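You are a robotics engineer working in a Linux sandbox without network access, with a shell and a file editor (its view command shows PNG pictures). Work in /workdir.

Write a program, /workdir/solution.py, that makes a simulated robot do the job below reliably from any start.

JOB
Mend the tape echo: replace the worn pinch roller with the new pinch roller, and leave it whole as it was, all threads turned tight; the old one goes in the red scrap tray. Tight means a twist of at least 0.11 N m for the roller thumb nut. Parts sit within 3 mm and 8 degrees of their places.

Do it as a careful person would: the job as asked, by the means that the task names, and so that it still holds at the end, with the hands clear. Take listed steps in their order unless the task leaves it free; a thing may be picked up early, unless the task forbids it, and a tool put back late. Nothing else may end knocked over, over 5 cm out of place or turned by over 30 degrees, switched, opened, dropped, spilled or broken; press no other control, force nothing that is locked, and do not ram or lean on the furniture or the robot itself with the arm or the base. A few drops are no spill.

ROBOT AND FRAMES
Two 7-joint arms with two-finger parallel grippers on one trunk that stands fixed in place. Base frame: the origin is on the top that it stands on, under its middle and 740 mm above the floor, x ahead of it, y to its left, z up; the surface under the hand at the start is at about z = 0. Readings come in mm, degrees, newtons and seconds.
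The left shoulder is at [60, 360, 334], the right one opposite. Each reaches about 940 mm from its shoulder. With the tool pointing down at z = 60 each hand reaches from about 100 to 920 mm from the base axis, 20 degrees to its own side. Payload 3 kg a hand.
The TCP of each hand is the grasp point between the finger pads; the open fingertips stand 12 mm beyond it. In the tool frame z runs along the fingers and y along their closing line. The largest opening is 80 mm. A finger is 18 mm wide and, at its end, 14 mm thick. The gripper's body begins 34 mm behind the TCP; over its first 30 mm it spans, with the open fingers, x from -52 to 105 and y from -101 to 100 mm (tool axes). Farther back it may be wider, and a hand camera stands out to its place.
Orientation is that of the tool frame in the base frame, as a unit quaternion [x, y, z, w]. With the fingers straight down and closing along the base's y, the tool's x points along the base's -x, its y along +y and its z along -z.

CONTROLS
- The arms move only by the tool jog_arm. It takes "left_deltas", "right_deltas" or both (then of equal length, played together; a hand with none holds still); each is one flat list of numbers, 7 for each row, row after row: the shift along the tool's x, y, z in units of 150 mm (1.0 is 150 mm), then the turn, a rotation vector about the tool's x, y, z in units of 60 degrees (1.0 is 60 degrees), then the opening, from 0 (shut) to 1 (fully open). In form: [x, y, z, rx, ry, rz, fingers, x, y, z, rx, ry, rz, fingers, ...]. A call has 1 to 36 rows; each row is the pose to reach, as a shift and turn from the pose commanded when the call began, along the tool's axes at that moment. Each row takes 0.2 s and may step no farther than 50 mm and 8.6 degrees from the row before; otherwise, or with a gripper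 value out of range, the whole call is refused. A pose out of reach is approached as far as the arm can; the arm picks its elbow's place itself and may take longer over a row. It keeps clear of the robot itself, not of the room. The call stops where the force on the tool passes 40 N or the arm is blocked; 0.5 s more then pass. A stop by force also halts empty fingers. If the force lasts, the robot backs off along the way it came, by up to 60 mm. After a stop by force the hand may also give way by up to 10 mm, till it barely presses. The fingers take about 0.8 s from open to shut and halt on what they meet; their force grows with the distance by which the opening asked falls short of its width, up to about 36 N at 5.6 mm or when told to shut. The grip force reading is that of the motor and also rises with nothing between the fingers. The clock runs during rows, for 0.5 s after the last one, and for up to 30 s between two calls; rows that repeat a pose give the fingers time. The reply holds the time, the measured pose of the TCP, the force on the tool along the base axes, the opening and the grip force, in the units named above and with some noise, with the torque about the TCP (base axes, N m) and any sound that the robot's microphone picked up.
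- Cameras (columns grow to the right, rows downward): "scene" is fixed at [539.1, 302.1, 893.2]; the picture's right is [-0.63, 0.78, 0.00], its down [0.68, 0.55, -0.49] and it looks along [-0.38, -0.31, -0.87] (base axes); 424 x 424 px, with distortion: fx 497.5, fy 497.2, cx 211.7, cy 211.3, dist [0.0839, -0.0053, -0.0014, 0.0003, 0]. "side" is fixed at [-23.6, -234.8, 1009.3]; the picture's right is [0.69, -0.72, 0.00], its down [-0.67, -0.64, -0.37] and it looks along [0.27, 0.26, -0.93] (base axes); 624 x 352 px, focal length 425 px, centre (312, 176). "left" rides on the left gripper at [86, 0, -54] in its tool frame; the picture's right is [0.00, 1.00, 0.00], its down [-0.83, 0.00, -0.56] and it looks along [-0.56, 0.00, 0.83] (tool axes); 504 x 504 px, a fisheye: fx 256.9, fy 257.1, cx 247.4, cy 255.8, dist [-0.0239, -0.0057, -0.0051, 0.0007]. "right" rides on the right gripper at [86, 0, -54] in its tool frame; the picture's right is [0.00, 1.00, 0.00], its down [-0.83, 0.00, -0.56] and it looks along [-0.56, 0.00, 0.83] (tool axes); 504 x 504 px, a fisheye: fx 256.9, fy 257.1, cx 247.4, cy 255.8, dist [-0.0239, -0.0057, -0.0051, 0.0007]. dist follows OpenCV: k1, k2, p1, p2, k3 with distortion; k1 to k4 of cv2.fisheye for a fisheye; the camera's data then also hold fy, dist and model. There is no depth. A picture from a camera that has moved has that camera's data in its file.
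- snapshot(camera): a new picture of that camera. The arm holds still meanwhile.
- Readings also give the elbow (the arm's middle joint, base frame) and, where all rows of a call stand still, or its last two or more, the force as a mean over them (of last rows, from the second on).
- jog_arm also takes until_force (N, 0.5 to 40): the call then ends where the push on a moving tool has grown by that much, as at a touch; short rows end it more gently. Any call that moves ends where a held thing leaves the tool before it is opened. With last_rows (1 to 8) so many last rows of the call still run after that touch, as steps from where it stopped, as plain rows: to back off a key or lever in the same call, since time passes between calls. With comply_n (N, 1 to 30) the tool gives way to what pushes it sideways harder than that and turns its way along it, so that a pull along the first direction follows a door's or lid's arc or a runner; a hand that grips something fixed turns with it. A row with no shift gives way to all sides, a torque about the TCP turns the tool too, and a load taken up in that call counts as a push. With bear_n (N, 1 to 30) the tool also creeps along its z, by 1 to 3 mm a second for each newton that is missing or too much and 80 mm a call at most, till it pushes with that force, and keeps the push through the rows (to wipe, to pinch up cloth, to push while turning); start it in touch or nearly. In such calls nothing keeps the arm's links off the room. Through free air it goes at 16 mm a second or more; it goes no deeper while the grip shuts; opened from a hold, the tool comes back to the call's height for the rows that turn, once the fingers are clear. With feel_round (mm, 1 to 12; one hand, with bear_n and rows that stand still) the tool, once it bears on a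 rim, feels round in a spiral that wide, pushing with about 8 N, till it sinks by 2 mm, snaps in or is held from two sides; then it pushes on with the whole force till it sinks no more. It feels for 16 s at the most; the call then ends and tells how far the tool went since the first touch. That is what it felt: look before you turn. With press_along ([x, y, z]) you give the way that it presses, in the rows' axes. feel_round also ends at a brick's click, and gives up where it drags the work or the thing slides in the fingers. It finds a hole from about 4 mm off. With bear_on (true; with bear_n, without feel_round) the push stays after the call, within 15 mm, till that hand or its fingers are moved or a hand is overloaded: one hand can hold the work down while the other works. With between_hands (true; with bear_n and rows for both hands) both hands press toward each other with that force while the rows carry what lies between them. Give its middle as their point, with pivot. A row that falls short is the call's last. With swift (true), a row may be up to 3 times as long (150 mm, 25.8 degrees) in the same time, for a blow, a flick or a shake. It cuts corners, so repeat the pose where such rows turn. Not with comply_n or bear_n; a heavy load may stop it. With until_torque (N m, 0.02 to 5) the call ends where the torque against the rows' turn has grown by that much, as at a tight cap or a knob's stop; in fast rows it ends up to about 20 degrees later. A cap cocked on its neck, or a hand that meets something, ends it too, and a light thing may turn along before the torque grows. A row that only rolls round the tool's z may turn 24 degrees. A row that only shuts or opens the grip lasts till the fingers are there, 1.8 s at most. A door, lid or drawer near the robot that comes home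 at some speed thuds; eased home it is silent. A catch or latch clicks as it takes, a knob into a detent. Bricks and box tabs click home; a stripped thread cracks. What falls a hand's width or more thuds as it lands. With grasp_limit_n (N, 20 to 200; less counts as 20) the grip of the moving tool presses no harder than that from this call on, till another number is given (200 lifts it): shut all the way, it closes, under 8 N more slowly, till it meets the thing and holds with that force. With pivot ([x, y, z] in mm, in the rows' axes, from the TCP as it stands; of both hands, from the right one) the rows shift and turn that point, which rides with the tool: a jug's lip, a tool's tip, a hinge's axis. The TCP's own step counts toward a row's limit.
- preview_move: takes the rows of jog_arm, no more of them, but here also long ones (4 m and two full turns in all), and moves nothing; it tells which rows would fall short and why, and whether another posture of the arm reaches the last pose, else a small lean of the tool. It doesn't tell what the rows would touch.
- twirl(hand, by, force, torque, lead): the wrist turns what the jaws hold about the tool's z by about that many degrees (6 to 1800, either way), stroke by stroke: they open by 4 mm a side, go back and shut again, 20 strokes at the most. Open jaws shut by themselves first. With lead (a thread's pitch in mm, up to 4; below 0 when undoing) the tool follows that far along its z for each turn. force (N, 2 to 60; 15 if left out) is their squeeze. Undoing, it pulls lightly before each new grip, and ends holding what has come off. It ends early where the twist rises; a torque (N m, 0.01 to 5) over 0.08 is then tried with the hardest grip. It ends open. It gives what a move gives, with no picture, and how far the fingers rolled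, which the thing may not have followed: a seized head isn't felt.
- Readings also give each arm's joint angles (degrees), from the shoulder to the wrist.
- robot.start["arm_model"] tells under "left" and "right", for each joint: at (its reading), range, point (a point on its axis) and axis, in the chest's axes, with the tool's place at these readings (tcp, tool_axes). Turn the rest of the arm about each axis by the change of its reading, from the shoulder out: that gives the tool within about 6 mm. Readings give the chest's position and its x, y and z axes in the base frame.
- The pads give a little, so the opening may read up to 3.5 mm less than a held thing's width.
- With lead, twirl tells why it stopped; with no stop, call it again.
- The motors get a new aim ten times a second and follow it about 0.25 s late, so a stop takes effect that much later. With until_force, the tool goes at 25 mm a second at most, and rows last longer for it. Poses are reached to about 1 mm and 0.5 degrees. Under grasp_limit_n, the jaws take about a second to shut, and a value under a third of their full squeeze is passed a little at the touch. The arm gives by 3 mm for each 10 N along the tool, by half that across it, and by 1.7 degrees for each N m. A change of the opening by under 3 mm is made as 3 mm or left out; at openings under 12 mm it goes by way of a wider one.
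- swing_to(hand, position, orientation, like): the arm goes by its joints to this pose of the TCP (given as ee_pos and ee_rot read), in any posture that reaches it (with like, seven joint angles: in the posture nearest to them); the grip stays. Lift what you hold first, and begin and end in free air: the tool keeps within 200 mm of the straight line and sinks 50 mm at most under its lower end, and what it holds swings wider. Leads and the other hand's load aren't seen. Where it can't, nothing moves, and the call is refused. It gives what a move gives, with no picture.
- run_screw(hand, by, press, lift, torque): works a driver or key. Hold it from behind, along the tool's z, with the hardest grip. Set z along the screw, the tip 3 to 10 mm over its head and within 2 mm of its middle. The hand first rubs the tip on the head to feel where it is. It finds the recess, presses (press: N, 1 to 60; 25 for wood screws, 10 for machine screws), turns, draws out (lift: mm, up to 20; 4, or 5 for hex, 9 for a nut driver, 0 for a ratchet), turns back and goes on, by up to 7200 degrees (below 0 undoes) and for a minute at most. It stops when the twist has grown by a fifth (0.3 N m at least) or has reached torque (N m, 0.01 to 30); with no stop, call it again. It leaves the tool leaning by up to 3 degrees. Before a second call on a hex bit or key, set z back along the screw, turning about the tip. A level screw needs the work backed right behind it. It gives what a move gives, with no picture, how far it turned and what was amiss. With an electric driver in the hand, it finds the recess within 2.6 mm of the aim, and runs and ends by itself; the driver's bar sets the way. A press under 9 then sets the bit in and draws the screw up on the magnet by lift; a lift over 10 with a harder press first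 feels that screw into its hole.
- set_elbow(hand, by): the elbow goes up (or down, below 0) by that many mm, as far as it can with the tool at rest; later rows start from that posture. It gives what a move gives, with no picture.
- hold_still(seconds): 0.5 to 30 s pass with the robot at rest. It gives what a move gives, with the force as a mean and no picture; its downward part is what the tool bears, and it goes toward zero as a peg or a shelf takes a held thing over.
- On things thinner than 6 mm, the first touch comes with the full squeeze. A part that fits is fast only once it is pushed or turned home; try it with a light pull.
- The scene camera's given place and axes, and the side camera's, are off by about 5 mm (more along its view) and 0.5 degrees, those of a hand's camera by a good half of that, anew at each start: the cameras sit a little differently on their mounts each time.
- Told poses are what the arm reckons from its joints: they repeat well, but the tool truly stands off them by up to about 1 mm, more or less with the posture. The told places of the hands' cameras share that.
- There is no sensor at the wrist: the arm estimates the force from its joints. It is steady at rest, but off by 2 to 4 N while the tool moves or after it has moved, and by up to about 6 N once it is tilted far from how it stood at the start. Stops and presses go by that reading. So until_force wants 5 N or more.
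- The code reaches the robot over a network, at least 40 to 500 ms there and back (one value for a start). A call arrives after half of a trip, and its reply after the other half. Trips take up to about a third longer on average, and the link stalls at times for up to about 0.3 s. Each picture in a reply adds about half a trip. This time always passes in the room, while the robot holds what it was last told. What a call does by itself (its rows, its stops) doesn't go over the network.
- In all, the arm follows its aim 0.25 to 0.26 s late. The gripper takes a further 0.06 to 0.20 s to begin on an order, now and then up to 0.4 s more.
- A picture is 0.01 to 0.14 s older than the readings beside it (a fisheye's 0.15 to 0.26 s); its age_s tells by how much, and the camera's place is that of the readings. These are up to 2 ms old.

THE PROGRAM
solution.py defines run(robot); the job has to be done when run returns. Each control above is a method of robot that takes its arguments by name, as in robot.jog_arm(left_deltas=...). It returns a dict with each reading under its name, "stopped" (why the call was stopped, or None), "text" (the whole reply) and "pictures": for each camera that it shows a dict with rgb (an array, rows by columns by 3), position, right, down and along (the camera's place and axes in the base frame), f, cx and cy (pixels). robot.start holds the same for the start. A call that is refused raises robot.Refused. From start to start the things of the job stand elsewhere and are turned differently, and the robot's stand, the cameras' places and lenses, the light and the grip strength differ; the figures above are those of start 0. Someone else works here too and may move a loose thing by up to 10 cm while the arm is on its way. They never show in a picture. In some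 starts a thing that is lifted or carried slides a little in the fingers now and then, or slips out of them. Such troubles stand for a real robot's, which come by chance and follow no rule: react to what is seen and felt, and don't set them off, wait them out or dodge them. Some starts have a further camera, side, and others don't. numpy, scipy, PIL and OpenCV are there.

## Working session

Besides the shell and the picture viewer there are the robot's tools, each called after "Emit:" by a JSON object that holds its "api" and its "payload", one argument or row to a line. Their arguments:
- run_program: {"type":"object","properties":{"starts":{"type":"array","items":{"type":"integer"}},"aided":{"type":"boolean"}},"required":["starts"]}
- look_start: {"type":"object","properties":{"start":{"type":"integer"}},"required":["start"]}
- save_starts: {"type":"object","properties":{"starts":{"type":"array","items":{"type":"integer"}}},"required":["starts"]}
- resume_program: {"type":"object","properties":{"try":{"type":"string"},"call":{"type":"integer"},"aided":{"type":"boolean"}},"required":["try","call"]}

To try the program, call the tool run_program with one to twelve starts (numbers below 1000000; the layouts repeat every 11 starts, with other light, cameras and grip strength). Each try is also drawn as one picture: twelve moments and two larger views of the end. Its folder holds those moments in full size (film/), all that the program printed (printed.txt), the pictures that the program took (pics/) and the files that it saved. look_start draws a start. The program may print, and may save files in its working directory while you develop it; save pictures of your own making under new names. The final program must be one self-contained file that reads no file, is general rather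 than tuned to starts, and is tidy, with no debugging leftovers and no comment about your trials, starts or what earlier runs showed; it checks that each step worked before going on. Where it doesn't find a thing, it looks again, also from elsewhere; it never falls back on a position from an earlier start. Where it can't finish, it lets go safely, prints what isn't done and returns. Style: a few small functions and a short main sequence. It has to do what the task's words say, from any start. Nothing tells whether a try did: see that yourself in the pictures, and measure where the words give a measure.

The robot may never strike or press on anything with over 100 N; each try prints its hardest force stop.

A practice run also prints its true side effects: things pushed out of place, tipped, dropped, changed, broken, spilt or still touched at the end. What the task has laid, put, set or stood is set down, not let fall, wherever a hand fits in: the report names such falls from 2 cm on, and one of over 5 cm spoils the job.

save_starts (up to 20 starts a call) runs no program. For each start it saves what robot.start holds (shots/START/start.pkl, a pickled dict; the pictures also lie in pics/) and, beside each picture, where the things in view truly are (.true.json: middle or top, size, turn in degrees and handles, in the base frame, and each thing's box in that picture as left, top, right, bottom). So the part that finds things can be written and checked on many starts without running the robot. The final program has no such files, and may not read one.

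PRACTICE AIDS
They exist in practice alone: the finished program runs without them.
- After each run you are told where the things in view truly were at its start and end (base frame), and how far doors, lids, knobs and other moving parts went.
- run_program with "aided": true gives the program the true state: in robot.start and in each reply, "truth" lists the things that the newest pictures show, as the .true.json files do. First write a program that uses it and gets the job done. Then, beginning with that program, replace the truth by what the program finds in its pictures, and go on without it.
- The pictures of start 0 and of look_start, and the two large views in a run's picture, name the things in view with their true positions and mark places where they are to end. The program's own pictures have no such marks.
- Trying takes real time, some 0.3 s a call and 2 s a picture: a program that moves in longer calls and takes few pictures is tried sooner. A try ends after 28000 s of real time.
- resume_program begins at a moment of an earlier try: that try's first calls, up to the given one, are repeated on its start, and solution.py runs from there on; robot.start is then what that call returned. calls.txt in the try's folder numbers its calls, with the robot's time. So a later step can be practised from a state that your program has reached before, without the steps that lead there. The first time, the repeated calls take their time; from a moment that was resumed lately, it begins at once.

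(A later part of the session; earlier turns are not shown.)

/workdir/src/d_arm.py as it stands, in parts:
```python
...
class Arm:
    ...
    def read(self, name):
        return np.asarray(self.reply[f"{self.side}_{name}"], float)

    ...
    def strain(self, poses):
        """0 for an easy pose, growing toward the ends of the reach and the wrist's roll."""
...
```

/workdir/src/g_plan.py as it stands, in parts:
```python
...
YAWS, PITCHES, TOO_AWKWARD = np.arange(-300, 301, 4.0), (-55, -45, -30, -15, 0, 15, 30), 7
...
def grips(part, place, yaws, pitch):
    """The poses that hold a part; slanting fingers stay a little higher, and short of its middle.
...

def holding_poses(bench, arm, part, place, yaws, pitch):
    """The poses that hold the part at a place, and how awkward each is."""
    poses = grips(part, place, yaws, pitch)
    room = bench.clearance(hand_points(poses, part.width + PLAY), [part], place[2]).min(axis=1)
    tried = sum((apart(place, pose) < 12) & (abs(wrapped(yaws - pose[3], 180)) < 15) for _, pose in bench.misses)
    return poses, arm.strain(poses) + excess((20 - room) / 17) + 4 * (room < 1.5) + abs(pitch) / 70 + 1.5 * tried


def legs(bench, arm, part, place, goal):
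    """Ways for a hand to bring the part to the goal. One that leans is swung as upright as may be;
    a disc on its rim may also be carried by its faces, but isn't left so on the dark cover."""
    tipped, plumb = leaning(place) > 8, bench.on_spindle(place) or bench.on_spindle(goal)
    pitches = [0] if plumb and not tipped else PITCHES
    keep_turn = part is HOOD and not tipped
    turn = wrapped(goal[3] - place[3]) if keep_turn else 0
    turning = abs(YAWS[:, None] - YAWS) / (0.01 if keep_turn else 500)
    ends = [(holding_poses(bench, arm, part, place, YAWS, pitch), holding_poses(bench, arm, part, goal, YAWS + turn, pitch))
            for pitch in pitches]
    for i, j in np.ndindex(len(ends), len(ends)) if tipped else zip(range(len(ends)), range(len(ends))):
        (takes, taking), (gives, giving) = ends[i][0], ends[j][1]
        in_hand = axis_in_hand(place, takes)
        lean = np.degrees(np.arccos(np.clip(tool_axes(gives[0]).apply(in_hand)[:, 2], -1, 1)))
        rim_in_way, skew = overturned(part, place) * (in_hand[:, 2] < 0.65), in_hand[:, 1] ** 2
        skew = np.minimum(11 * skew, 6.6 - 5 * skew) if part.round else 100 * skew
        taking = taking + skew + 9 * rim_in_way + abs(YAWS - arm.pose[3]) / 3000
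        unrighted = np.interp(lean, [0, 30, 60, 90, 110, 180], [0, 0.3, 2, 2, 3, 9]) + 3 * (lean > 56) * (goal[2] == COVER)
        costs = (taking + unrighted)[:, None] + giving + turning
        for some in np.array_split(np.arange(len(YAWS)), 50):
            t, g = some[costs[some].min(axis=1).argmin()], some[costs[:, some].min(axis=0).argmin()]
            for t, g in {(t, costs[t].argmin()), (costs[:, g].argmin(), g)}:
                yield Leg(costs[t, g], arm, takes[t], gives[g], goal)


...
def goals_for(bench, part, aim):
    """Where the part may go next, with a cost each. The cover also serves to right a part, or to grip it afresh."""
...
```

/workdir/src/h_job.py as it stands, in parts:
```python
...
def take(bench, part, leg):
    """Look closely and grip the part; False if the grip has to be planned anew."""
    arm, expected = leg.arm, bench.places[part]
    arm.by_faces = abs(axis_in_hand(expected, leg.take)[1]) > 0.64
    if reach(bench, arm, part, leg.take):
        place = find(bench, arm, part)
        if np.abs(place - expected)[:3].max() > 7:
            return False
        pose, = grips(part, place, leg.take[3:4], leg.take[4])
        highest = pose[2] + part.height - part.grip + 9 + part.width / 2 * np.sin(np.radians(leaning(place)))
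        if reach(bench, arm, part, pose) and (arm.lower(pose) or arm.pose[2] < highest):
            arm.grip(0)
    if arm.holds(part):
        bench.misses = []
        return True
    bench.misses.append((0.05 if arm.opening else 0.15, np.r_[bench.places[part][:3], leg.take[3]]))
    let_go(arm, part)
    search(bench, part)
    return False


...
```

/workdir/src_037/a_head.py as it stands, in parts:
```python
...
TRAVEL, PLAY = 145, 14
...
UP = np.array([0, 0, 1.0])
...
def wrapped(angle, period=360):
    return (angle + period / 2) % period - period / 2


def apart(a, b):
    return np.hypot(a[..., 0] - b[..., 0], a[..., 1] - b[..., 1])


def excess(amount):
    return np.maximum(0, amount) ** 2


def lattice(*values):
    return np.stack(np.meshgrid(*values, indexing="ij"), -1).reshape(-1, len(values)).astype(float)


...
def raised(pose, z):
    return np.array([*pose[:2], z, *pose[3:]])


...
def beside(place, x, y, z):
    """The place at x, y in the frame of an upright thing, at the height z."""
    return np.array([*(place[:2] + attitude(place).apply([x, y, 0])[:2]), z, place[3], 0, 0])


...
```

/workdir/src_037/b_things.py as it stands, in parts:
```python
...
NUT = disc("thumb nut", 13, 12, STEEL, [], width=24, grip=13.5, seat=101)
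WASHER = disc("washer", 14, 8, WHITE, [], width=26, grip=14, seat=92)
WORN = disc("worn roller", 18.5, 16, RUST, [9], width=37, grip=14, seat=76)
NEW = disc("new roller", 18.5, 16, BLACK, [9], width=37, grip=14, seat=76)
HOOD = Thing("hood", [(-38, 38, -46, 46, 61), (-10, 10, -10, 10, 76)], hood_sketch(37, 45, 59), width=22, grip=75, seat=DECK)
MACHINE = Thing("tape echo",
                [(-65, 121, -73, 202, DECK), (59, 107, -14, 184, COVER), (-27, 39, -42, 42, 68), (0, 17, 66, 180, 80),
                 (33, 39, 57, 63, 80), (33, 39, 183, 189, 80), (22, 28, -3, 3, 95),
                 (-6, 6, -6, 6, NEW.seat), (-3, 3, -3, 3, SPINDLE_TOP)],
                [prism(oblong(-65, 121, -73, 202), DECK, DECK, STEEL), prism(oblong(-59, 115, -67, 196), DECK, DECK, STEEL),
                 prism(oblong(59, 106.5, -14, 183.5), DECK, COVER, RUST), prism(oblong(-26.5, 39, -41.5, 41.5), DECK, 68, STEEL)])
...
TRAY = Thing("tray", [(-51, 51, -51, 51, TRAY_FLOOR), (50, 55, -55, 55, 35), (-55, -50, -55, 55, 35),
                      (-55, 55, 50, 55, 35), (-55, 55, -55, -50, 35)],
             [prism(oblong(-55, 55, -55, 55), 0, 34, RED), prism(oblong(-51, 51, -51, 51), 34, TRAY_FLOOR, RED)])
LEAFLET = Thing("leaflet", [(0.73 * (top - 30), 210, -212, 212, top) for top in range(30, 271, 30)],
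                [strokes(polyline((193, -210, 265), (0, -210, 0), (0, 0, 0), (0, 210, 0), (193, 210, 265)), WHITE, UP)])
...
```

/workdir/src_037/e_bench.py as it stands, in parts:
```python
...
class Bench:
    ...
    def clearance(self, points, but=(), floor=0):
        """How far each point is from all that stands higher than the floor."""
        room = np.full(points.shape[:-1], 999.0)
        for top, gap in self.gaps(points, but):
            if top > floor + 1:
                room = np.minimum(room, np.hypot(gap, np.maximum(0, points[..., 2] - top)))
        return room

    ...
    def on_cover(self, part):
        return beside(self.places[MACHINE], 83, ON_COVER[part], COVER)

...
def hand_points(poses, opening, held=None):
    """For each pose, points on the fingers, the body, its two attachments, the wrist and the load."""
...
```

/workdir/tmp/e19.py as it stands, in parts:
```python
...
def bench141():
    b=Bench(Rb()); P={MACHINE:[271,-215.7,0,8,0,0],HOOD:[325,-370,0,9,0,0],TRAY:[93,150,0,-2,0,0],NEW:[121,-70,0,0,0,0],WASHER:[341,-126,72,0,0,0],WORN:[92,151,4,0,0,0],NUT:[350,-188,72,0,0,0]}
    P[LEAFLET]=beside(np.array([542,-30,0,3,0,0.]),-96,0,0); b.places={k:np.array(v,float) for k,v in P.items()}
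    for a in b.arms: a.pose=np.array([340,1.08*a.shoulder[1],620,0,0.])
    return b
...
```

```bash
cd /workdir && sed -n '/SEARCH/,$p' runs/046_start153/log.txt | grep -vE "views_round|preview|views 3000|rest" | sed -E 's/q \[[^]]*\]//; s/(left|right)_deltas/n/; s/jog_a //' | cut -c1-190 | head -70; grep "T worn" runs/046_start153/log.txt | head -3
```

```text
   SEARCH worn roller [285. -62.  62.   2.   0.   0.]
      M worn roller 3 views 60000 score 1.01 [283.2 -61.7  60.7  60.   -1.6   1.6] err [-1.8  0.3 -1.3  0. ] tilt 0 7.6s
      M worn roller 3 views 1 score 0.96 [283.6 -61.5  62.    2.2   0.    0. ] err [-1.4  0.5  0.   0. ] tilt 0 0.1s
   LEG worn roller tray right cost 6.11 [283.6 -61.5  76.  120.    0. ] [199. 195.  18. 120.   0.] [199. 195.   4. -13.   0.   0.] 3.1s
32 t417 take>reach>travel r {'n': 1} [375.2  57.8 200.2] y53.0 p-20.2 op 51.0 g 0.0 F [0.0, 1.3, 0.7]   
33 t420 take>reach>travel r {'n': 11} [283.8 -62.  144.7] y120.1 p-0.1 op 51.0 g 0.1 F [-0.4, 2.3, 1.5]   
34 t424 take>reach>lower r {'n': 16, 'until_force': 12} [284.5 -61.5 105.5] y120.0 p-0.2 op 51.0 g 0.0 F [-1.5, 1.8, 0.3]   
35 snap right take>find>find ('find', 'worn roller', array([283.6, -61.5,  62. ,   2.2,   0. ,   0. ]), array([ 286.8, -165.9,    0. ,   21.9,    0. ,    0. ]))
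      M worn roller 1 views 169 score 0.77 [283.6 -62.9  62.    2.2   0.    0. ] err [-1.4 -0.9  0.   0. ] tilt 0 0.1s
36 t425 take>reach>lower r {'n': 1, 'until_force': 12} [283.7 -63.  105.5] y120.0 p-0.2 op 51.0 g 0.1 F [-0.4, 2.6, 0.5]   
37 t427 take>lower r {'n': 12, 'until_force': 12} [283.8 -62.7  91.8] y120.1 p0.3 op 51.0 g 0.0 F [0.0, 2.2, 1.5]   stopped in row 8 (right hand): the force on the tool changed by as much as
38 t429 take>lower r {'n': 7, 'until_force': 12} [283.9 -62.5  91.7] y120.0 p0.1 op 51.0 g 0.0 F [-0.1, 0.7, 1.1]   stopped in row 3 (right hand): the force on the tool changed by as much as
39 t430 take>let_go>grip r {'n': 2} [283.3 -63.1  92. ] y120.1 p0.1 op 51.0 g 0.0 F [-0.4, 0.9, 1.1]   
40 t431 take>let_go r {'n': 4} [282.6 -63.  121.8] y120.1 p0.1 op 51.0 g 0.1 F [-0.2, 2.1, -0.6]   
41 t432 take>let_go>lift_elbow set_e r {'by': 300} [282.7 -63.  121.6] y120.1 p0.1 op 51.0 g 0.0 F [-0.1, 2.2, -0.6]   
   SEARCH worn roller [283.6 -62.9  62.    2.2   0.    0. ]
      M worn roller 3 views 60000 score 0.94 [283.6 -61.5  59.8  -5.4  -0.8   1.4] err [-1.4  0.5 -2.2  0. ] tilt 0 7.1s
      M worn roller 3 views 1 score 0.93 [283.5 -61.7  60.2  -3.2  -1.5   1.8] err [-1.5  0.3 -1.8  0. ] tilt 0 0.1s
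   LEG worn roller tray right cost 6.17 [283.5 -61.7  74.2 104.    0. ] [199. 195.  18. 120.   0.] [199. 195.   4. -13.   0.   0.] 3.2s
55 t465 take>reach>travel r {'n': 1} [374.4  57.2 199.9] y52.9 p-20.2 op 51.0 g 0.0 F [-2.1, 0.9, 0.9]   
56 t468 take>reach>travel r {'n': 9} [283.9 -61.4 144.8] y104.0 p0.2 op 51.0 g 0.0 F [-1.6, 2.2, 1.1]   
57 t472 take>reach>lower r {'n': 17, 'until_force': 12} [283.3 -61.7 104.5] y103.8 p-0.1 op 51.0 g 0.1 F [0.1, 0.8, 2.8]   
58 snap right take>find>find ('find', 'worn roller', array([283.5, -61.7,  60.2,  -3.2,  -1.5,   1.8]), array([ 287. , -166.2,    0. ,   21.7,    0. ,    0. ]))
      M worn roller 1 views 169 score 0.61 [283.1 -60.8  60.2  -3.2   2.4  -2.4] err [-1.9  1.2 -1.8  0. ] tilt 0 0.1s
59 t473 take>reach>lower r {'n': 1, 'until_force': 12} [282.8 -60.8 104.3] y103.9 p-0.1 op 51.0 g 0.1 F [0.1, 0.6, 1.6]   
60 t475 take>lower r {'n': 13, 'until_force': 12} [283.2 -60.3  91.8] y103.9 p-0.1 op 51.0 g 0.2 F [-1.3, 1.6, 4.1]   stopped in row 8 (right hand): the force on the tool changed by as much 
61 t477 take>lower r {'n': 8, 'until_force': 12} [283.2 -60.2  92. ] y103.8 p-0.0 op 51.0 g 0.1 F [0.3, 2.1, 2.4]   stopped in row 3 (right hand): the force on the tool changed by as much as
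62 t478 take>let_go>grip r {'n': 2} [283.2 -60.2  92.1] y103.8 p-0.0 op 51.0 g 0.1 F [0.3, 2.5, 1.4]   
63 t479 take>let_go r {'n': 4} [283.1 -60.5 121.7] y104.1 p0.0 op 51.0 g 0.0 F [-0.1, 2.1, -2.3]   
64 t480 take>let_go>lift_elbow set_e r {'by': 300} [283.2 -60.4 121.6] y104.2 p0.0 op 51.0 g 0.1 F [-0.4, 2.0, -2.3]   
   SEARCH worn roller [283.1 -60.8  60.2  -3.2   2.4  -2.4]
      M worn roller 3 views 60000 score 0.92 [283.6 -61.4  60.6 -55.1  -0.7   1.4] err [-1.4  0.6 -1.4  0. ] tilt 0 6.8s
      M worn roller 3 views 1 score 0.87 [283.8 -61.5  62.   58.8   0.    0. ] err [-1.2  0.5  0.   0. ] tilt 0 0.1s
   LEG worn roller tray right cost 6.14 [283.8 -61.5  76.  136.    0. ] [199. 195.  18. 124.   0.] [199. 195.   4. -13.   0.   0.] 3.1s
78 t512 take>reach>travel r {'n': 1} [372.9  59.3 200.3] y53.4 p-19.8 op 51.0 g 0.1 F [0.0, 1.0, 1.4]   
79 t515 take>reach>travel r {'n': 13} [284.  -61.3 145.3] y136.3 p-0.1 op 51.0 g 0.0 F [-0.9, 1.6, 0.9]   
80 t519 take>reach>lower r {'n': 16, 'until_force': 12} [283.7 -61.8 106.3] y136.1 p-0.2 op 51.0 g 0.1 F [0.1, 1.6, 2.0]   
81 snap right take>find>find ('find', 'worn roller', array([283.8, -61.5,  62. ,  58.8,   0. ,   0. ]), array([ 286.7, -166.2,    0. ,   21.7,    0. ,    0. ]))
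      M worn roller 1 views 169 score 0.87 [283.7 -62.8  62.   58.8   0.    0. ] err [-1.3 -0.8  0.   0. ] tilt 0 0.1s
82 t520 take>reach>lower r {'n': 1, 'until_force': 12} [284.3 -62.5 106.7] y136.1 p0.2 op 51.0 g 0.1 F [-0.4, 1.0, 0.9]   
83 t523 take>lower r {'n': 13, 'until_force': 12} [284.2 -62.2  91.9] y136.1 p0.1 op 51.0 g 0.1 F [-0.6, 1.6, 1.2]   stopped in row 8 (right hand): the force on the tool changed by as much a
84 t524 take>lower r {'n': 7, 'until_force': 12} [284.3 -62.2  91.9] y136.1 p-0.1 op 51.0 g 0.1 F [-0.6, 1.7, 0.5]   stopped in row 2 (right hand): the force on the tool changed by as much a
85 t525 take>let_go>grip r {'n': 2} [284.1 -62.2  92.2] y136.1 p-0.3 op 51.0 g 0.1 F [-0.5, 2.1, 1.4]   
86 t526 take>let_go r {'n': 4} [283.7 -63.  121.9] y136.1 p-0.3 op 51.0 g 0.1 F [0.7, 2.2, 0.3]   
87 t528 take>let_go>lift_elbow set_e r {'by': 300} [283.8 -63.  121.8] y136.1 p-0.3 op 51.0 g 0.1 F [0.8, 2.2, 0.4]   
   SEARCH worn roller [283.7 -62.8  62.   58.8   0.    0. ]
      M worn roller 3 views 60000 score 0.84 [283.2 -61.4  60.3 184.8  -1.    2. ] err [-1.8  0.6 -1.7  0. ] tilt 0 6.7s
      M worn roller 3 views 1 score 0.78 [283.8 -61.3  62.  267.5   0.    0. ] err [-1.2  0.7  0.   0. ] tilt 0 0.1s
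   LEG worn roller tray right cost 6.16 [283.8 -61.3  76.   88.    0. ] [199. 195.  18. 120.   0.] [199. 195.   4. -13.   0.   0.] 3.0s
101 t560 take>reach>travel r {'n': 1} [373.9  57.2 200.3] y53.0 p-19.8 op 51.0 g 0.0 F [-1.5, 1.8, 1.1]   
102 t562 take>reach>travel r {'n': 9} [283.8 -60.9 144.8] y87.9 p0.4 op 51.0 g 0.1 F [0.4, 2.6, -0.2]   
103 t566 take>reach>lower r {'n': 16, 'until_force': 12} [283.5 -61.5 106.3] y87.9 p0.2 op 51.0 g 0.0 F [0.0, 1.3, 1.7]   
104 snap right take>find>find ('find', 'worn roller', array([283.8, -61.3,  62. ,  87.5,   0. ,   0. ]), array([ 287. , -166.3,    0. ,   21.7,    0. ,    0. ]))
      M worn roller 1 views 169 score 0.60 [283.1 -62.6  62.   87.5   0.    0. ] err [-1.9 -0.6  0.   0. ] tilt 0 0.1s
105 t567 take>reach>lower r {'n': 1, 'until_force': 12} [282.9 -62.6 105.5] y87.9 p-0.2 op 51.0 g 0.1 F [-0.5, 2.1, 0.9]   
106 t570 take>lower r {'n': 12, 'until_force': 12} [283.3 -62.5  91.8] y88.1 p-0.1 op 51.0 g 0.0 F [-1.8, 1.5, 1.3]   stopped in row 7 (right hand): the force on the tool passed its limit at
107 t571 take>let_go>grip r {'n': 2} [283.4 -62.5  91.8] y88.1 p-0.1 op 51.0 g 0.0 F [-1.0, 1.4, 1.9]   
108 t572 take>let_go r {'n': 4} [283.6 -62.9 121.9] y88.1 p-0.0 op 51.0 g 0.2 F [0.9, 2.7, -0.4]   
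109 t573 take>let_go>lift_elbow set_e r {'by': 300} [283.5 -62.8 121.8] y88.1 p-0.1 op 51.0 g 0.1 F [0.9, 2.7, -0.5]   
   SEARCH worn roller [283.1 -62.6  62.   87.5   0.    0. ]
      M worn roller 3 views 60000 score 0.81 [283.4 -61.3  60.9 124.8  -0.9   2.5] err [-1.6  0.7 -1.1  0. ] tilt 0 7.7s
      M worn roller 3 views 1 score 0.77 [283.8 -61.2  62.  178.8   0.    0. ] err [-1.2  0.8  0.   0. ] tilt 0 0.1s
   LEG worn roller tray right cost 6.17 [283.8 -61.2  76.  152.    0. ] [199. 195.  18. 124.   0.] [199. 195.   4. -13.   0.   0.] 3.3s
123 t607 take>reach>travel r {'n': 1} [372.8  57.6 199.7] y53.1 p-20.0 op 51.0 g 0.1 F [-1.4, -0.1, 0.5]   
124 t610 take>reach>travel r {'n': 15} [283.9 -61.6 144.9] y151.9 p-0.1 op 51.0 g 0.1 F [1.2, 3.3, 1.8]   
125 t614 take>reach>lower r {'n': 16, 'until_force': 12} [283.9 -60.9 106.4] y152.0 p0.0 op 51.0 g 0.1 F [-0.8, 1.6, 1.3]   
126 snap right take>find>find ('find', 'worn roller', array([283.8, -61.2,  62. ,  -1.2,   0. ,   0. ]), array([ 287.1, -165.6,    0. ,   22. ,    0. ,    0. ]))
      M worn roller 1 views 169 score 0.87 [283.6 -62.7  62.   -1.2   0.    0. ] err [-1.4 -0.7  0.   0. ] tilt 0 0.1s
127 t616 take>reach>lower r {'n': 1, 'until_force': 12} [283.3 -62.6 106.3] y152.0 p-0.0 op 51.0 g 0.1 F [0.0, 2.6, 1.4]   
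128 t618 take>lower r {'n': 13, 'until_force': 12} [283.8 -62.6  91.9] y152.0 p-0.0 op 51.0 g 0.1 F [-0.9, 1.2, 0.3]   stopped in row 9 (right hand): the force on the tool changed by as much
      T worn roller [285.0, -62.0, 70.0] yaw -88.0 tilt 0 [62.0, 78.0]
```

```bash
cd /workdir && python - <<'E'
p='src/g_plan.py'; s=open(p).read()
a=s.index('def holding_poses'); b=s.index('def legs')
s=s[:a]+'''def cramped(bench, part, place, poses):
    """How badly the hand fits at each pose. A finger may stand on what is well below the part's top."""
    points, ledge = hand_points(poses, part.width + PLAY), min(part.height - 6, 10)
    room, higher_up = (bench.clearance(points, [part], place[2] + z).min(axis=1) for z in (0, ledge))
    return excess((20 - room) / 17) + 0.5 * (room < 1.5) + 3.5 * np.clip(1 - higher_up / 3, 0, 1)


def holding_poses(bench, arm, part, place, yaws, pitch, loose=False):
    """The poses that hold the part at a place, and how awkward each is. In a tight spot they may be off centre."""
    poses = grips(part, place, yaws, pitch)
    costs = cramped(bench, part, place, poses)
    if loose and costs.min() > 1.5:
        heading = Rotation.from_rotvec(yaws[:, None] * UP, degrees=True)
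        for shifted in [poses + np.pad(heading.apply(shift), ((0, 0), (0, 2))) for shift in lattice([-5, 0, 5], [-3, 0, 3], [0])]:
            cost = cramped(bench, part, place, shifted) + 0.3
            poses, costs = np.where((cost < costs)[:, None], shifted, poses), np.minimum(cost, costs)
    tried = sum((apart(place, pose) < 12) & (abs(wrapped(yaws - pose[3], 180)) < 15) for _, pose in bench.misses)
    return poses, costs + arm.strain(poses) + abs(pitch) / 70 + 1.5 * tried


'''+s[b:]
s=s.replace('''    ends = [(holding_poses(bench, arm, part, place, YAWS, pitch), holding_poses(bench, arm, part, goal, YAWS + turn, pitch))
            for pitch in pitches]
''','''    ends = [(holding_poses(bench, arm, part, place, YAWS, pitch, loose=part.round and not (plumb or tipped)),
             holding_poses(bench, arm, part, goal, YAWS + turn, pitch)) for pitch in pitches]
''')
open(p,'w').write(s)
p='src/h_job.py'; s=open(p).read()
s=s.replace('''        pose, = grips(part, place, leg.take[3:4], leg.take[4])
''','''        planned, seen = (grips(part, at, leg.take[3:4], leg.take[4])[0] for at in (expected, place))
        pose = leg.take + seen - planned
''')
open(p,'w').write(s)
E
cat > tmp/e22.py <<'E'
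exec(open('/workdir/tmp/e19.py').read().split("if __name__")[0])
import time
b=bench141(); M=np.array([286.8,-165.9,0,21.9,0,0]); b.places[MACHINE]=M
b.places[HOOD]=np.array([355,-310,0,22,0,0.]); b.places[TRAY]=np.array([199,195,0,-13,0,0.]); b.places[NEW]=np.array([224,-381,0,0,0,0.])
b.places[LEAFLET]=beside(np.array([563,-184,0,2,0,0.]),-96,0,0)
b.places[NUT]=b.on_cover(NUT); b.places[WASHER]=b.on_cover(WASHER)
def best(part,aim):
    place=b.places[part]
    return min(((l.cost+c,l) for c,g in goals_for(b,part,aim) for a in b.arms for l in legs(b,a,part,place,g)),key=lambda x:x[0])
for part,aim,xs in ((WORN,'tray',[37.5]),(WASHER,'seat',[32,44])):
  keep=b.places.get(part)
  for x in xs:
    for y in range(83,170,14):
        b.places[part]=beside(M,x,y,62); t=time.time(); c,l=best(part,aim)
        pts=hand_points(l.take[None],part.width+PLAY)
        print(part.name,x,y,'%.1f'%c,l.arm.side,'yaw-M %.0f pitch %.0f'%(wrapped(l.take[3]-M[3],180),l.take[4]),'off',(l.take-b.places[part][:5])[:2].round(1),'room %.1f %.1f'%(b.clearance(pts,[part],62).min(),b.clearance(pts,[part],62+part.height-6).min()),l.goal[2],'%.1fs'%(time.time()-t))
  b.places[part]=keep if part is not WORN else raised(b.places[TRAY],4)
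E
python tmp/e22.py
```

```text
worn roller 37.5 83 2.6 right yaw-M 6 pitch -15 off [ 5.8 -0.3] room 1.9 3.5 4.0 17.2s
worn roller 37.5 97 3.0 right yaw-M 22 pitch 0 off [5.7 1.3] room 0.0 3.1 4.0 23.6s
worn roller 37.5 111 1.3 right yaw-M 2 pitch 0 off [0. 0.] room 8.4 8.4 4.0 8.7s
worn roller 37.5 125 1.1 right yaw-M -2 pitch 0 off [0. 0.] room 10.2 10.2 4.0 8.8s
worn roller 37.5 139 1.5 right yaw-M 6 pitch 0 off [0. 0.] room 4.4 4.4 4.0 8.9s
worn roller 37.5 153 2.8 right yaw-M -22 pitch 0 off [5. 3.] room 0.0 3.2 4.0 16.2s
worn roller 37.5 167 1.4 right yaw-M 10 pitch 0 off [0. 0.] room 4.6 4.6 4.0 9.0s
washer 32 83 2.2 left yaw-M -14 pitch 0 off [-4.5 -3.7] room 2.9 2.9 72.0 10.7s
washer 32 97 2.0 left yaw-M 6 pitch 0 off [3. 5.] room 3.2 3.2 72.0 10.7s
washer 32 111 0.9 left yaw-M -2 pitch 0 off [0. 0.] room 4.9 4.9 92.0 3.8s
washer 32 125 0.9 left yaw-M -2 pitch 0 off [0. 0.] room 4.9 4.9 92.0 3.8s
washer 32 139 0.8 left yaw-M -2 pitch 0 off [0. 0.] room 4.9 4.9 92.0 3.8s
washer 32 153 4.3 left yaw-M 14 pitch -45 off [-6.  -4.4] room 2.5 2.5 72.0 10.7s
washer 32 167 1.8 right yaw-M 18 pitch 0 off [-5.8 -0.9] room 5.1 5.1 72.0 7.7s
washer 44 83 3.3 left yaw-M 6 pitch -45 off [-2.2 -1.2] room 3.4 3.4 72.0 8.3s
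washer 44 97 2.0 left yaw-M -6 pitch 0 off [-5.6  1.5] room 3.4 3.4 72.0 9.7s
washer 44 111 0.8 left yaw-M -2 pitch 0 off [0. 0.] room 4.9 4.9 92.0 3.4s
washer 44 125 0.8 left yaw-M -2 pitch 0 off [0. 0.] room 4.9 4.9 92.0 3.4s
washer 44 139 0.8 left yaw-M -2 pitch 0 off [0. 0.] room 4.9 4.9 92.0 3.4s
washer 44 153 3.3 right yaw-M -10 pitch -45 off [6.7 4.5] room 3.3 3.3 72.0 10.4s
washer 44 167 1.9 right yaw-M -14 pitch 0 off [-5.4  2.3] room 4.4 4.4 72.0 6.6s
```

```bash
cd /workdir && ls && cat mk.sh && wc -l src/*.py && ls runs | tail -5
```

```text
__pycache__
kin.py
lib0.py
mk.sh
pics
probe.py
runs
shots
solution.py
src
src_013
src_016
src_017
src_018
src_022
src_023
src_029
src_030
src_032
src_037
src_old
start0
tmp
viz.py
#!/bin/bash
# usage: mk.sh dev|final [extra file]
cd /workdir
case $1 in
 dev) cat src/[a-h]_*.py src/y_dev.py $2 > solution.py;;
 final) cat src/[a-h]_*.py > solution.py;;
esac
python -m py_compile solution.py && wc -l solution.py
   72 src/a_head.py
   86 src/b_things.py
   73 src/c_sight.py
  135 src/d_arm.py
   82 src/e_bench.py
  145 src/f_find.py
  159 src/g_plan.py
  182 src/h_job.py
   78 src/y_dev.py
 1012 total
042_start155
043_start155
044_start155
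045_start155
046_start153
```

```bash
cd /workdir && cat src/a_*.py src/b_*.py src/c_*.py src/d_*.py
```

```text
"""Replace the pinch roller of a tape echo.

Lengths are in mm and angles in degrees, in the base frame. A hand's pose is
[x, y, z, yaw, pitch]. A thing's place is [x, y, z, yaw, lean about x, lean about y],
where z is its foot's height before it leans about its middle.
The machine's origin lies under the roller's spindle, with x toward its back.
"""
from collections import namedtuple
from contextlib import suppress
from functools import partial

import cv2
import numpy as np
from scipy.ndimage import maximum_filter1d
from scipy.spatial.transform import Rotation

DECK, COVER, SPINDLE_TOP, TRAY_FLOOR = 62, 72, 110, 4
LEAD, TIGHT = 1.0, 0.16
TRAVEL, PLAY = 145, 14
REST_POSTURE = [0, -42, 0, 112, 0, 110, 0]
UP = np.array([0, 0, 1.0])


class Trouble(Exception):
    """A step did not work."""


def wrapped(angle, period=360):
    return (angle + period / 2) % period - period / 2


def apart(a, b):
    return np.hypot(a[..., 0] - b[..., 0], a[..., 1] - b[..., 1])


def excess(amount):
    return np.maximum(0, amount) ** 2


def lattice(*values):
    return np.stack(np.meshgrid(*values, indexing="ij"), -1).reshape(-1, len(values)).astype(float)


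def in_batches(function, rows):
    return np.concatenate([function(batch) for batch in np.array_split(rows, len(rows) // 2000 + 1)])


def raised(pose, z):
    return np.array([*pose[:2], z, *pose[3:]])


def tool_axes(pose):
    """The fingers point down, leaning toward the heading yaw by pitch; the camera trails."""
    return Rotation.from_euler("ZY", pose[..., 3:] * [1, -1] + [0, 180], degrees=True)


def attitude(place):
    lean = Rotation.from_rotvec(place[..., [4, 5, 5]] * [1, 1, 0], degrees=True)
    return lean * Rotation.from_rotvec(place[..., 3:4] * UP, degrees=True)


def leaning(place):
    return np.hypot(place[..., 4], place[..., 5])


def beside(place, x, y, z):
    """The place at x, y in the frame of an upright thing, at the height z."""
    return np.array([*(place[:2] + attitude(place).apply([x, y, 0])[:2]), z, place[3], 0, 0])


def middle(thing, place):
    return place[..., :3] + thing.height / 2 * UP


# ---------------------------------------------------------------- the things

# red over green, green over blue, and lightness against the surroundings
GREEN, RED, BRASS, RUST = (-0.65, 0.62, 0), (0.95, 0.1, 0), (0.33, 0.88, 0.1), (0.52, 0.76, 0)
BLACK, STEEL, WHITE = (0.05, 0.05, -0.25), (0.05, 0.25, 0.1), (0.08, 0.25, 0.2)


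class Thing:
    """Boxes (x0, x1, y0, y1, top) that it fills, and a sketch of its edges. A part also has a
    width in the fingers, the TCP's height over its foot, and its foot's height on the machine."""

    def __init__(self, name, boxes, sketch=(), width=0, grip=0, seat=0, round=False):
        self.name, self.boxes, self.sketch = name, np.array(boxes), np.array([row for rows in sketch for row in rows])
        self.width, self.grip, self.seat, self.round = width, grip, seat, round
        self.height, self.size = self.boxes[:, 4].max(), 1.5 * np.abs(self.boxes[:, :4]).max()


def polyline(*corners):
    return np.vstack([np.linspace(a, b, 7, endpoint=False) for a, b in zip(corners, corners[1:])] + [corners[-1]])


def oblong(x0, x1, y0, y1):
    return polyline((x0, y0, 0), (x1, y0, 0), (x1, y1, 0), (x0, y1, 0), (x0, y0, 0))


def circle(radius, count=24):
    angles = np.linspace(0, 2 * np.pi, count + 1)
    return radius / np.cos(np.pi / count) * np.c_[np.cos(angles), np.sin(angles), 0 * angles]


def strokes(line, colour, face, wall=0):
    """For each piece of an edge: its ends, a spot farther in, the normals of its two faces, the spot's colour."""
    a, b = line[:-1], line[1:]
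    spots = 0.36 * (a + b) + 0.28 * a.mean(axis=0)
    return np.stack(np.broadcast_arrays(a, b, spots, wall * np.cross(b - a, UP), face, colour), axis=1)


def prism(outline, foot, top, colour):
    return np.vstack([strokes(outline + z * UP, colour, up * UP, top - foot) for z, up in {foot: -1, top: 1}.items()])


def hood_sketch(x, y, top):
    """The knob shows no clear edges: only the colour in their middles tells the roof from the open foot."""
    corners = np.array([(x, y, 0), (-x, y, 0), (-x, -y, 0), (x, -y, 0)])
    walls = [strokes(polyline(a, b, b + top * UP, a + top * UP, a), GREEN, a + b) for a, b in zip(corners, np.roll(corners, 1, 0))]
    foot, roof = (strokes(oblong(-x, x, -y, y) + z * UP, GREEN, up * UP) for z, up in ((0, -1), (top, 1)))
    knob = strokes(circle(10.5, 30) + 75 * UP, BLACK, UP)
    foot[:, 2], knob[:, 1], knob[:, 2] = 0, knob[:, 0], 70 * UP
    return [*walls, foot, roof, knob]


def disc(name, radius, height, colour, hubs, **handling):
    """A disc is sketched as seen from x, with the two flanks of its wall."""
    flanks = np.vstack([strokes(polyline((0, y, 0), (0, y, height)), colour, (1, 0, 0)) for y in (-radius, radius)])
    flanks[:, 2] = flanks[:, 2] * [0, 0.6, 1] + [0.8 * radius, 0, 0]
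    rings = [strokes(line + z * UP, tone, up * UP) for z, up in ((0, -1), (height, 1))
             for line, tone in [(circle(3.3, 8), BLACK)] + [(circle(hub, 12), BRASS) for hub in hubs]]
    sketch = [prism(circle(radius), 0, height, colour), flanks, *rings]
    return Thing(name, [(*0.9 * radius * np.array([-1, 1, -1, 1]), height)], sketch, round=True, **handling)


NUT = disc("thumb nut", 13, 12, STEEL, [], width=24, grip=13.5, seat=101)
WASHER = disc("washer", 14, 8, WHITE, [], width=26, grip=14, seat=92)
WORN = disc("worn roller", 18.5, 16, RUST, [9], width=37, grip=14, seat=76)
NEW = disc("new roller", 18.5, 16, BLACK, [9], width=37, grip=14, seat=76)
HOOD = Thing("hood", [(-38, 38, -46, 46, 61), (-10, 10, -10, 10, 76)], hood_sketch(37, 45, 59), width=22, grip=75, seat=DECK)
MACHINE = Thing("tape echo",
                [(-65, 121, -73, 202, DECK), (59, 107, -14, 184, COVER), (-27, 39, -42, 42, 68), (0, 17, 66, 180, 80),
                 (33, 39, 57, 63, 80), (33, 39, 183, 189, 80), (22, 28, -3, 3, 95),
                 (-6, 6, -6, 6, NEW.seat), (-3, 3, -3, 3, SPINDLE_TOP)],
                [prism(oblong(-65, 121, -73, 202), DECK, DECK, STEEL), prism(oblong(-59, 115, -67, 196), DECK, DECK, STEEL),
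                 prism(oblong(59, 106.5, -14, 183.5), DECK, COVER, RUST), prism(oblong(-26.5, 39, -41.5, 41.5), DECK, 68, STEEL)])
KNOBS = Thing("front knobs", [(-80, -60, 35, 155, 45)])
TRAY = Thing("tray", [(-51, 51, -51, 51, TRAY_FLOOR), (50, 55, -55, 55, 35), (-55, -50, -55, 55, 35),
                      (-55, 55, 50, 55, 35), (-55, 55, -55, -50, 35)],
             [prism(oblong(-55, 55, -55, 55), 0, 34, RED), prism(oblong(-51, 51, -51, 51), 34, TRAY_FLOOR, RED)])
LEAFLET = Thing("leaflet", [(0.73 * (top - 30), 210, -212, 212, top) for top in range(30, 271, 30)],
                [strokes(polyline((193, -210, 265), (0, -210, 0), (0, 0, 0), (0, 210, 0), (193, 210, 265)), WHITE, UP)])
PAD = polyline((-8.5, 41.4, -9.8), (-8.5, 49, -9.8), (-8.5, 49, 4.3), (10.3, 49, 4.3), (10.3, 41.4, 4.3))
PADS = Thing("open finger pads", [(0, 0, 0, 0, 0)], [strokes(PAD * [1, side, 1], BLACK, (-1, 0, 0)) for side in (1, -1)])
TRUNK = Thing("trunk", [(-120, 64, -25, 25, 107), (-45, 45, -45, 45, 50), (-80, 20, -22, 22, 900)])
ARM_BASE = Thing("arm base", [(-100, 75, -100, 100, 80), (-70, 70, -70, 70, 420)])
CLUTTER = Thing("piece of something else", [(-15, 15, -15, 15, 100)])
ON_COVER = {NUT: 15, WASHER: 75, WORN: 145, NEW: 145}


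# ---------------------------------------------------------------- seeing

def blur(image, sigma):
    return cv2.GaussianBlur(image, (0, 0), sigma)


class View:
    """A hand camera's picture as maps of edge direction and of colour, both freed of the lighting."""

    def __init__(self, picture, shift):
        self.lens, self.eye = picture, picture["position"] + shift
        self.axes = np.array([picture["right"], picture["down"], picture["along"]])
        rgb = blur(picture["rgb"].astype(np.float32), 1)
        dx, dy = cv2.Sobel(rgb, -1, 1, 0), cv2.Sobel(rgb, -1, 0, 1)
        xx, yy, xy = (dx * dx).sum(axis=2), (dy * dy).sum(axis=2), (dx * dy).sum(axis=2)
        usual = cv2.dilate(xx + yy, np.ones((3, 3))) + 3 * np.median((xx + yy)[100:400, 100:400])
        self.edges = np.dstack([(xx - yy) / usual, 2 * xy / usual])
        white_gripper = np.median(rgb[460:490, 200:300], axis=(0, 1))
        levels = np.log(rgb * white_gripper.mean() / white_gripper + 4)
        tint, light = -np.diff(levels, axis=2), levels.mean(axis=2)
        self.colours = np.dstack([tint / np.sqrt((tint ** 2).sum(axis=2, keepdims=True) + 0.1),
                                  0.3 * np.tanh(2 * (light - blur(light, 20)))])

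    def pixels(self, points):
        x, y, z = np.moveaxis(np.float32((points - self.eye) @ self.axes.T), -1, 0)
        lens, r = self.lens, np.hypot(x, y) + 1e-6
        angle = np.arctan2(r, z)
        scale = angle * np.polyval(np.float32([*lens["dist"][::-1], 1]), angle ** 2) / r
        return np.float32(np.stack([lens["f"] * x * scale + lens["cx"], lens["fy"] * y * scale + lens["cy"]], -1))

    def colours_at(self, points):
        return cv2.remap(self.colours, self.pixels(points), None, cv2.INTER_LINEAR, borderValue=(9, 9, 9))

    def shows_table(self, points):
        """Whether each point has the table's tint, which is the commonest one."""
        some = self.colours_at(lattice(range(40, 540, 20), range(-550, 540, 20), [0])[None])[0]
        table = some[(apart(some[:, None], some) < 0.12).sum(axis=1).argmax()]
        return apart(self.colours_at(points), table) < 0.25

    def likeness(self, thing, places, sigma):
        """For each place, how well the edges and colours of the thing would fit the picture."""
        turn, middles = attitude(places), middle(thing, places)
        if thing.round:
            x, y, _ = turn.inv().apply(self.eye - middles).T
            turn = turn * Rotation.from_rotvec(np.arctan2(y, x)[:, None] * UP)
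        axes, eyes = turn.as_matrix(), turn.inv().apply(self.eye - middles)
        points = thing.sketch[:, :3] - thing.height / 2 * UP
        wall, face = (eyes @ thing.sketch[:, k].T > np.sum(points[:, 0] * thing.sketch[:, k], axis=1) for k in (3, 4))
        a, b, spots = (points[:, k] @ axes.transpose(0, 2, 1) + middles[:, None] for k in range(3))
        a, b = self.pixels(a), self.pixels(b)
        edges = cv2.remap(blur(self.edges, sigma), (a + b) / 2, None, cv2.INTER_LINEAR) * np.hypot(1, sigma / 1.2)
        x, y = np.moveaxis(b - a, -1, 0)
        length = np.hypot(x, y) + 1e-6
        cos, sin, weights = (y * y - x * x) / length ** 2, -2 * x * y / length ** 2, (wall | face) * np.minimum(length, 4) + 1e-9
        weights *= 1.01 - sum(term * np.average(term, 1, weights, keepdims=True) for term in (cos, sin))
        alike = np.exp(-((self.colours_at(spots) - thing.sketch[:, 5]) ** 2).sum(axis=2) / 0.2)
        return np.average(edges[..., 0] * cos + edges[..., 1] * sin, 1, weights) + 0.5 * np.average(alike, 1, face + 1e-9)


def match(views, thing, seeds, spread, doubt=lambda places: 0, agreeing=2):
    """Climb from ever fewer of the seeds to the score and place that some of the views agree on most."""
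    def scores(sigma, places):
        return np.sort([view.likeness(thing, places, sigma) for view in views], axis=0)[-agreeing:].mean(axis=0) - doubt(places)

    best, found, chance = seeds, in_batches(partial(scores, 2), seeds), np.random.default_rng(0)
    for step, sigma in enumerate((2, 2, 1, 1, 1, 0.5, 0.5, 0.5, 0.5, 0.5)):
        best = best[np.argsort(-found)[:max(16, len(seeds) // (200 * 2 ** step))]]
        tries = np.concatenate([[best], best + 0.73 ** step * chance.normal(size=(40, *best.shape)) * spread])
        each = in_batches(partial(scores, sigma), tries.reshape(-1, 6)).reshape(len(tries), -1)
        found, best = each.max(axis=0), tries[each.argmax(axis=0), np.arange(len(best))]
    return found.max(), best[found.argmax()]


# ---------------------------------------------------------------- the arms

def filled(way, step, turn):
    """The poses after the first, with more between them so that no step is too long."""
    poses = []
    for a, b in zip(way, way[1:]):
        count = max(1, np.linalg.norm((b - a)[:3]) / step, np.linalg.norm((b - a)[3:]) / turn)
        poses += list(np.linspace(a, b, int(np.ceil(count)) + 1)[1:])
    return poses


class Arm:
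    def __init__(self, robot, side):
        model = robot.start["arm_model"][side]
        self.robot, self.side, self.reply = robot, side, robot.start
        self.shoulder = np.add(robot.start["chest position"], model["point"][0])
        self.roll_sign = -np.sign(np.dot(model["axis"][6], model["tool_axes"][2]))
        self.roll_range = model["range"][6]
        self.opening, self.resting, self.by_faces, self.heard, self.camera_shift = 80, False, False, "", np.zeros(3)
        self.take_reading()

    def read(self, name):
        return np.asarray(self.reply[f"{self.side}_{name}"], float)

    def bearing(self, place):
        return np.degrees(np.arctan2(place[1] - self.shoulder[1], place[0] - self.shoulder[0]))

    def take_reading(self):
        """Go on from the measured pose; the wrist joint tells the yaw's whole turns."""
        place, self.axes = self.read("ee_pos"), Rotation.from_quat(self.read("ee_rot"))
        x, y, _ = self.axes.as_matrix().T
        about = self.bearing(place) + self.roll_sign * self.read("joint angles")[6]
        yaw = about + wrapped(np.degrees(np.arctan2(-y[0], y[1])) - about)
        self.pose = np.array([*place, yaw, -np.degrees(np.arcsin(x[2]))])

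    def rows(self, poses):
        rows, last = [], np.zeros(3)
        for pose in poses:
            turn = (self.axes.inv() * tool_axes(pose)).as_rotvec(degrees=True)
            if np.linalg.norm(turn - last) > 180:
                turn *= 1 - 360 / np.linalg.norm(turn)
            shift, last = self.axes.inv().apply(pose[:3] - self.pose[:3]), turn
            rows += [*shift / 150, *turn / 60, self.opening / 80]
        return {f"{self.side}_deltas": [float(v) for v in rows]}

    def call(self, control, **arguments):
        self.reply = getattr(self.robot, control)(**arguments)
        self.resting = False
        self.heard += str(self.reply.get("heard", ""))
        self.take_reading()
        return self.reply["stopped"] or ""

    def follow(self, way, step=25, **options):
        """Move through the poses; False if the hand was stopped or fell short."""
        poses = filled([self.pose, *way], step, 7.5)
        for i in range(0, len(poses), 22):
            batch = poses[i:i + 22]
            stopped = self.call("jog_arm", **self.rows(batch), **options)
            if stopped or np.linalg.norm(self.pose[:3] - batch[-1][:3]) > 5:
                return False
            self.pose = (self.pose + batch[-1]) / 2
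            self.axes = Rotation.concatenate([self.axes, tool_axes(batch[-1])]).mean()
        return True

    def lower(self, pose, step=2.5, force=12):
        """Feel the way to a pose; False if the hand met something. An early stop may be false."""
        for _ in range(2):
            if self.follow([pose], step, until_force=force):
                return True
            if "changed by" not in (self.reply["stopped"] or "") or self.pose[2] < pose[2] + 8:
                break
        return False

    def grip(self, opening):
        self.opening = opening
        self.follow([self.pose, self.pose])

    def holds(self, part):
        width = part.height if self.by_faces else part.width
        least = 0.7 if part is HOOD else width - 4
        return self.opening == 0 and self.read("finger_force") > 10 and least < self.read("opening") < width + 2.5

    def can_follow(self, way):
        poses = filled([self.pose, *way], 30, 10)
        poses = poses[::-(len(poses) // 36 + 1)][::-1]
        return "short" not in self.robot.preview_move(**self.rows(poses))["text"]

    def strain(self, poses):
        """0 for an easy pose, growing toward the ends of the reach and the wrist's roll."""
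        along = tool_axes(poses).apply(UP)
        wrist = poses[:, :3] - 207 * along - self.shoulder
        depth = np.sum(wrist * along, axis=1)
        span = np.hypot(np.linalg.norm(wrist - depth[:, None] * along, axis=1) - 88, depth)
        roll = self.roll_sign * (poses[:, 3] - self.bearing(poses[0]))
        spare = np.minimum(roll - self.roll_range[0], self.roll_range[1] - roll)
        return excess((330 - span) / 80) + excess((span - 630) / 65) + excess((40 - spare) / 25)

    def across(self, start, goal):
        """Closely spaced poses from start to goal, bent round the arm's own base."""
        poses = np.array([start, *filled([start, goal], 20, 7)])
        offset = poses[:, :2] - self.shoulder[:2]
        radius = np.linalg.norm(offset, axis=1)
        least = np.linspace(min(radius[0], 340), min(radius[-1], 340), len(poses))
        poses[:, :2] += offset * np.maximum(0, least / radius - 1)[:, None]
        return poses

    def lift_elbow(self):
        """The elbow wanders sideways over many moves, toward the walls and the trunk."""
        with suppress(self.robot.Refused):
            self.call("set_elbow", hand=self.side, by=300)

    def rest(self):
        """Stand high in front of the own shoulder, out of the other arm's way."""
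        home = np.array([340, 1.08 * self.shoulder[1], 620, 0, 0])
        for share in 0, 0.3, 0.3, 0.5, 0.5, 0.5:
            if self.resting:
                return
            self.follow([raised(self.pose, max(self.pose[2], 340))])
            if share:
                self.follow([self.pose + share * (raised(home, 400) - self.pose)])
            with suppress(self.robot.Refused):
                self.call("swing_to", hand=self.side, position=home[:3].tolist(), orientation=[0, 1, 0, 0], like=REST_POSTURE)
                self.resting = True

    def look(self):
        return View(self.robot.snapshot(camera=self.side)["pictures"][self.side], self.axes.apply(self.camera_shift))

    def calibrate(self):
        """At rest, learn from the open fingers in its picture how the camera sits on its mount."""
        tcp = np.array([*self.pose[:4], 0, 0])
        seeds = tcp + lattice(*[np.arange(-9, 10, 1.5)] * 3, [0], [0], [0])
        _, seen = match([self.look()], PADS, seeds, [1.5, 1.5, 1.5, 0, 0, 0])
        self.camera_shift = self.axes.inv().apply((tcp - seen)[:3])
```

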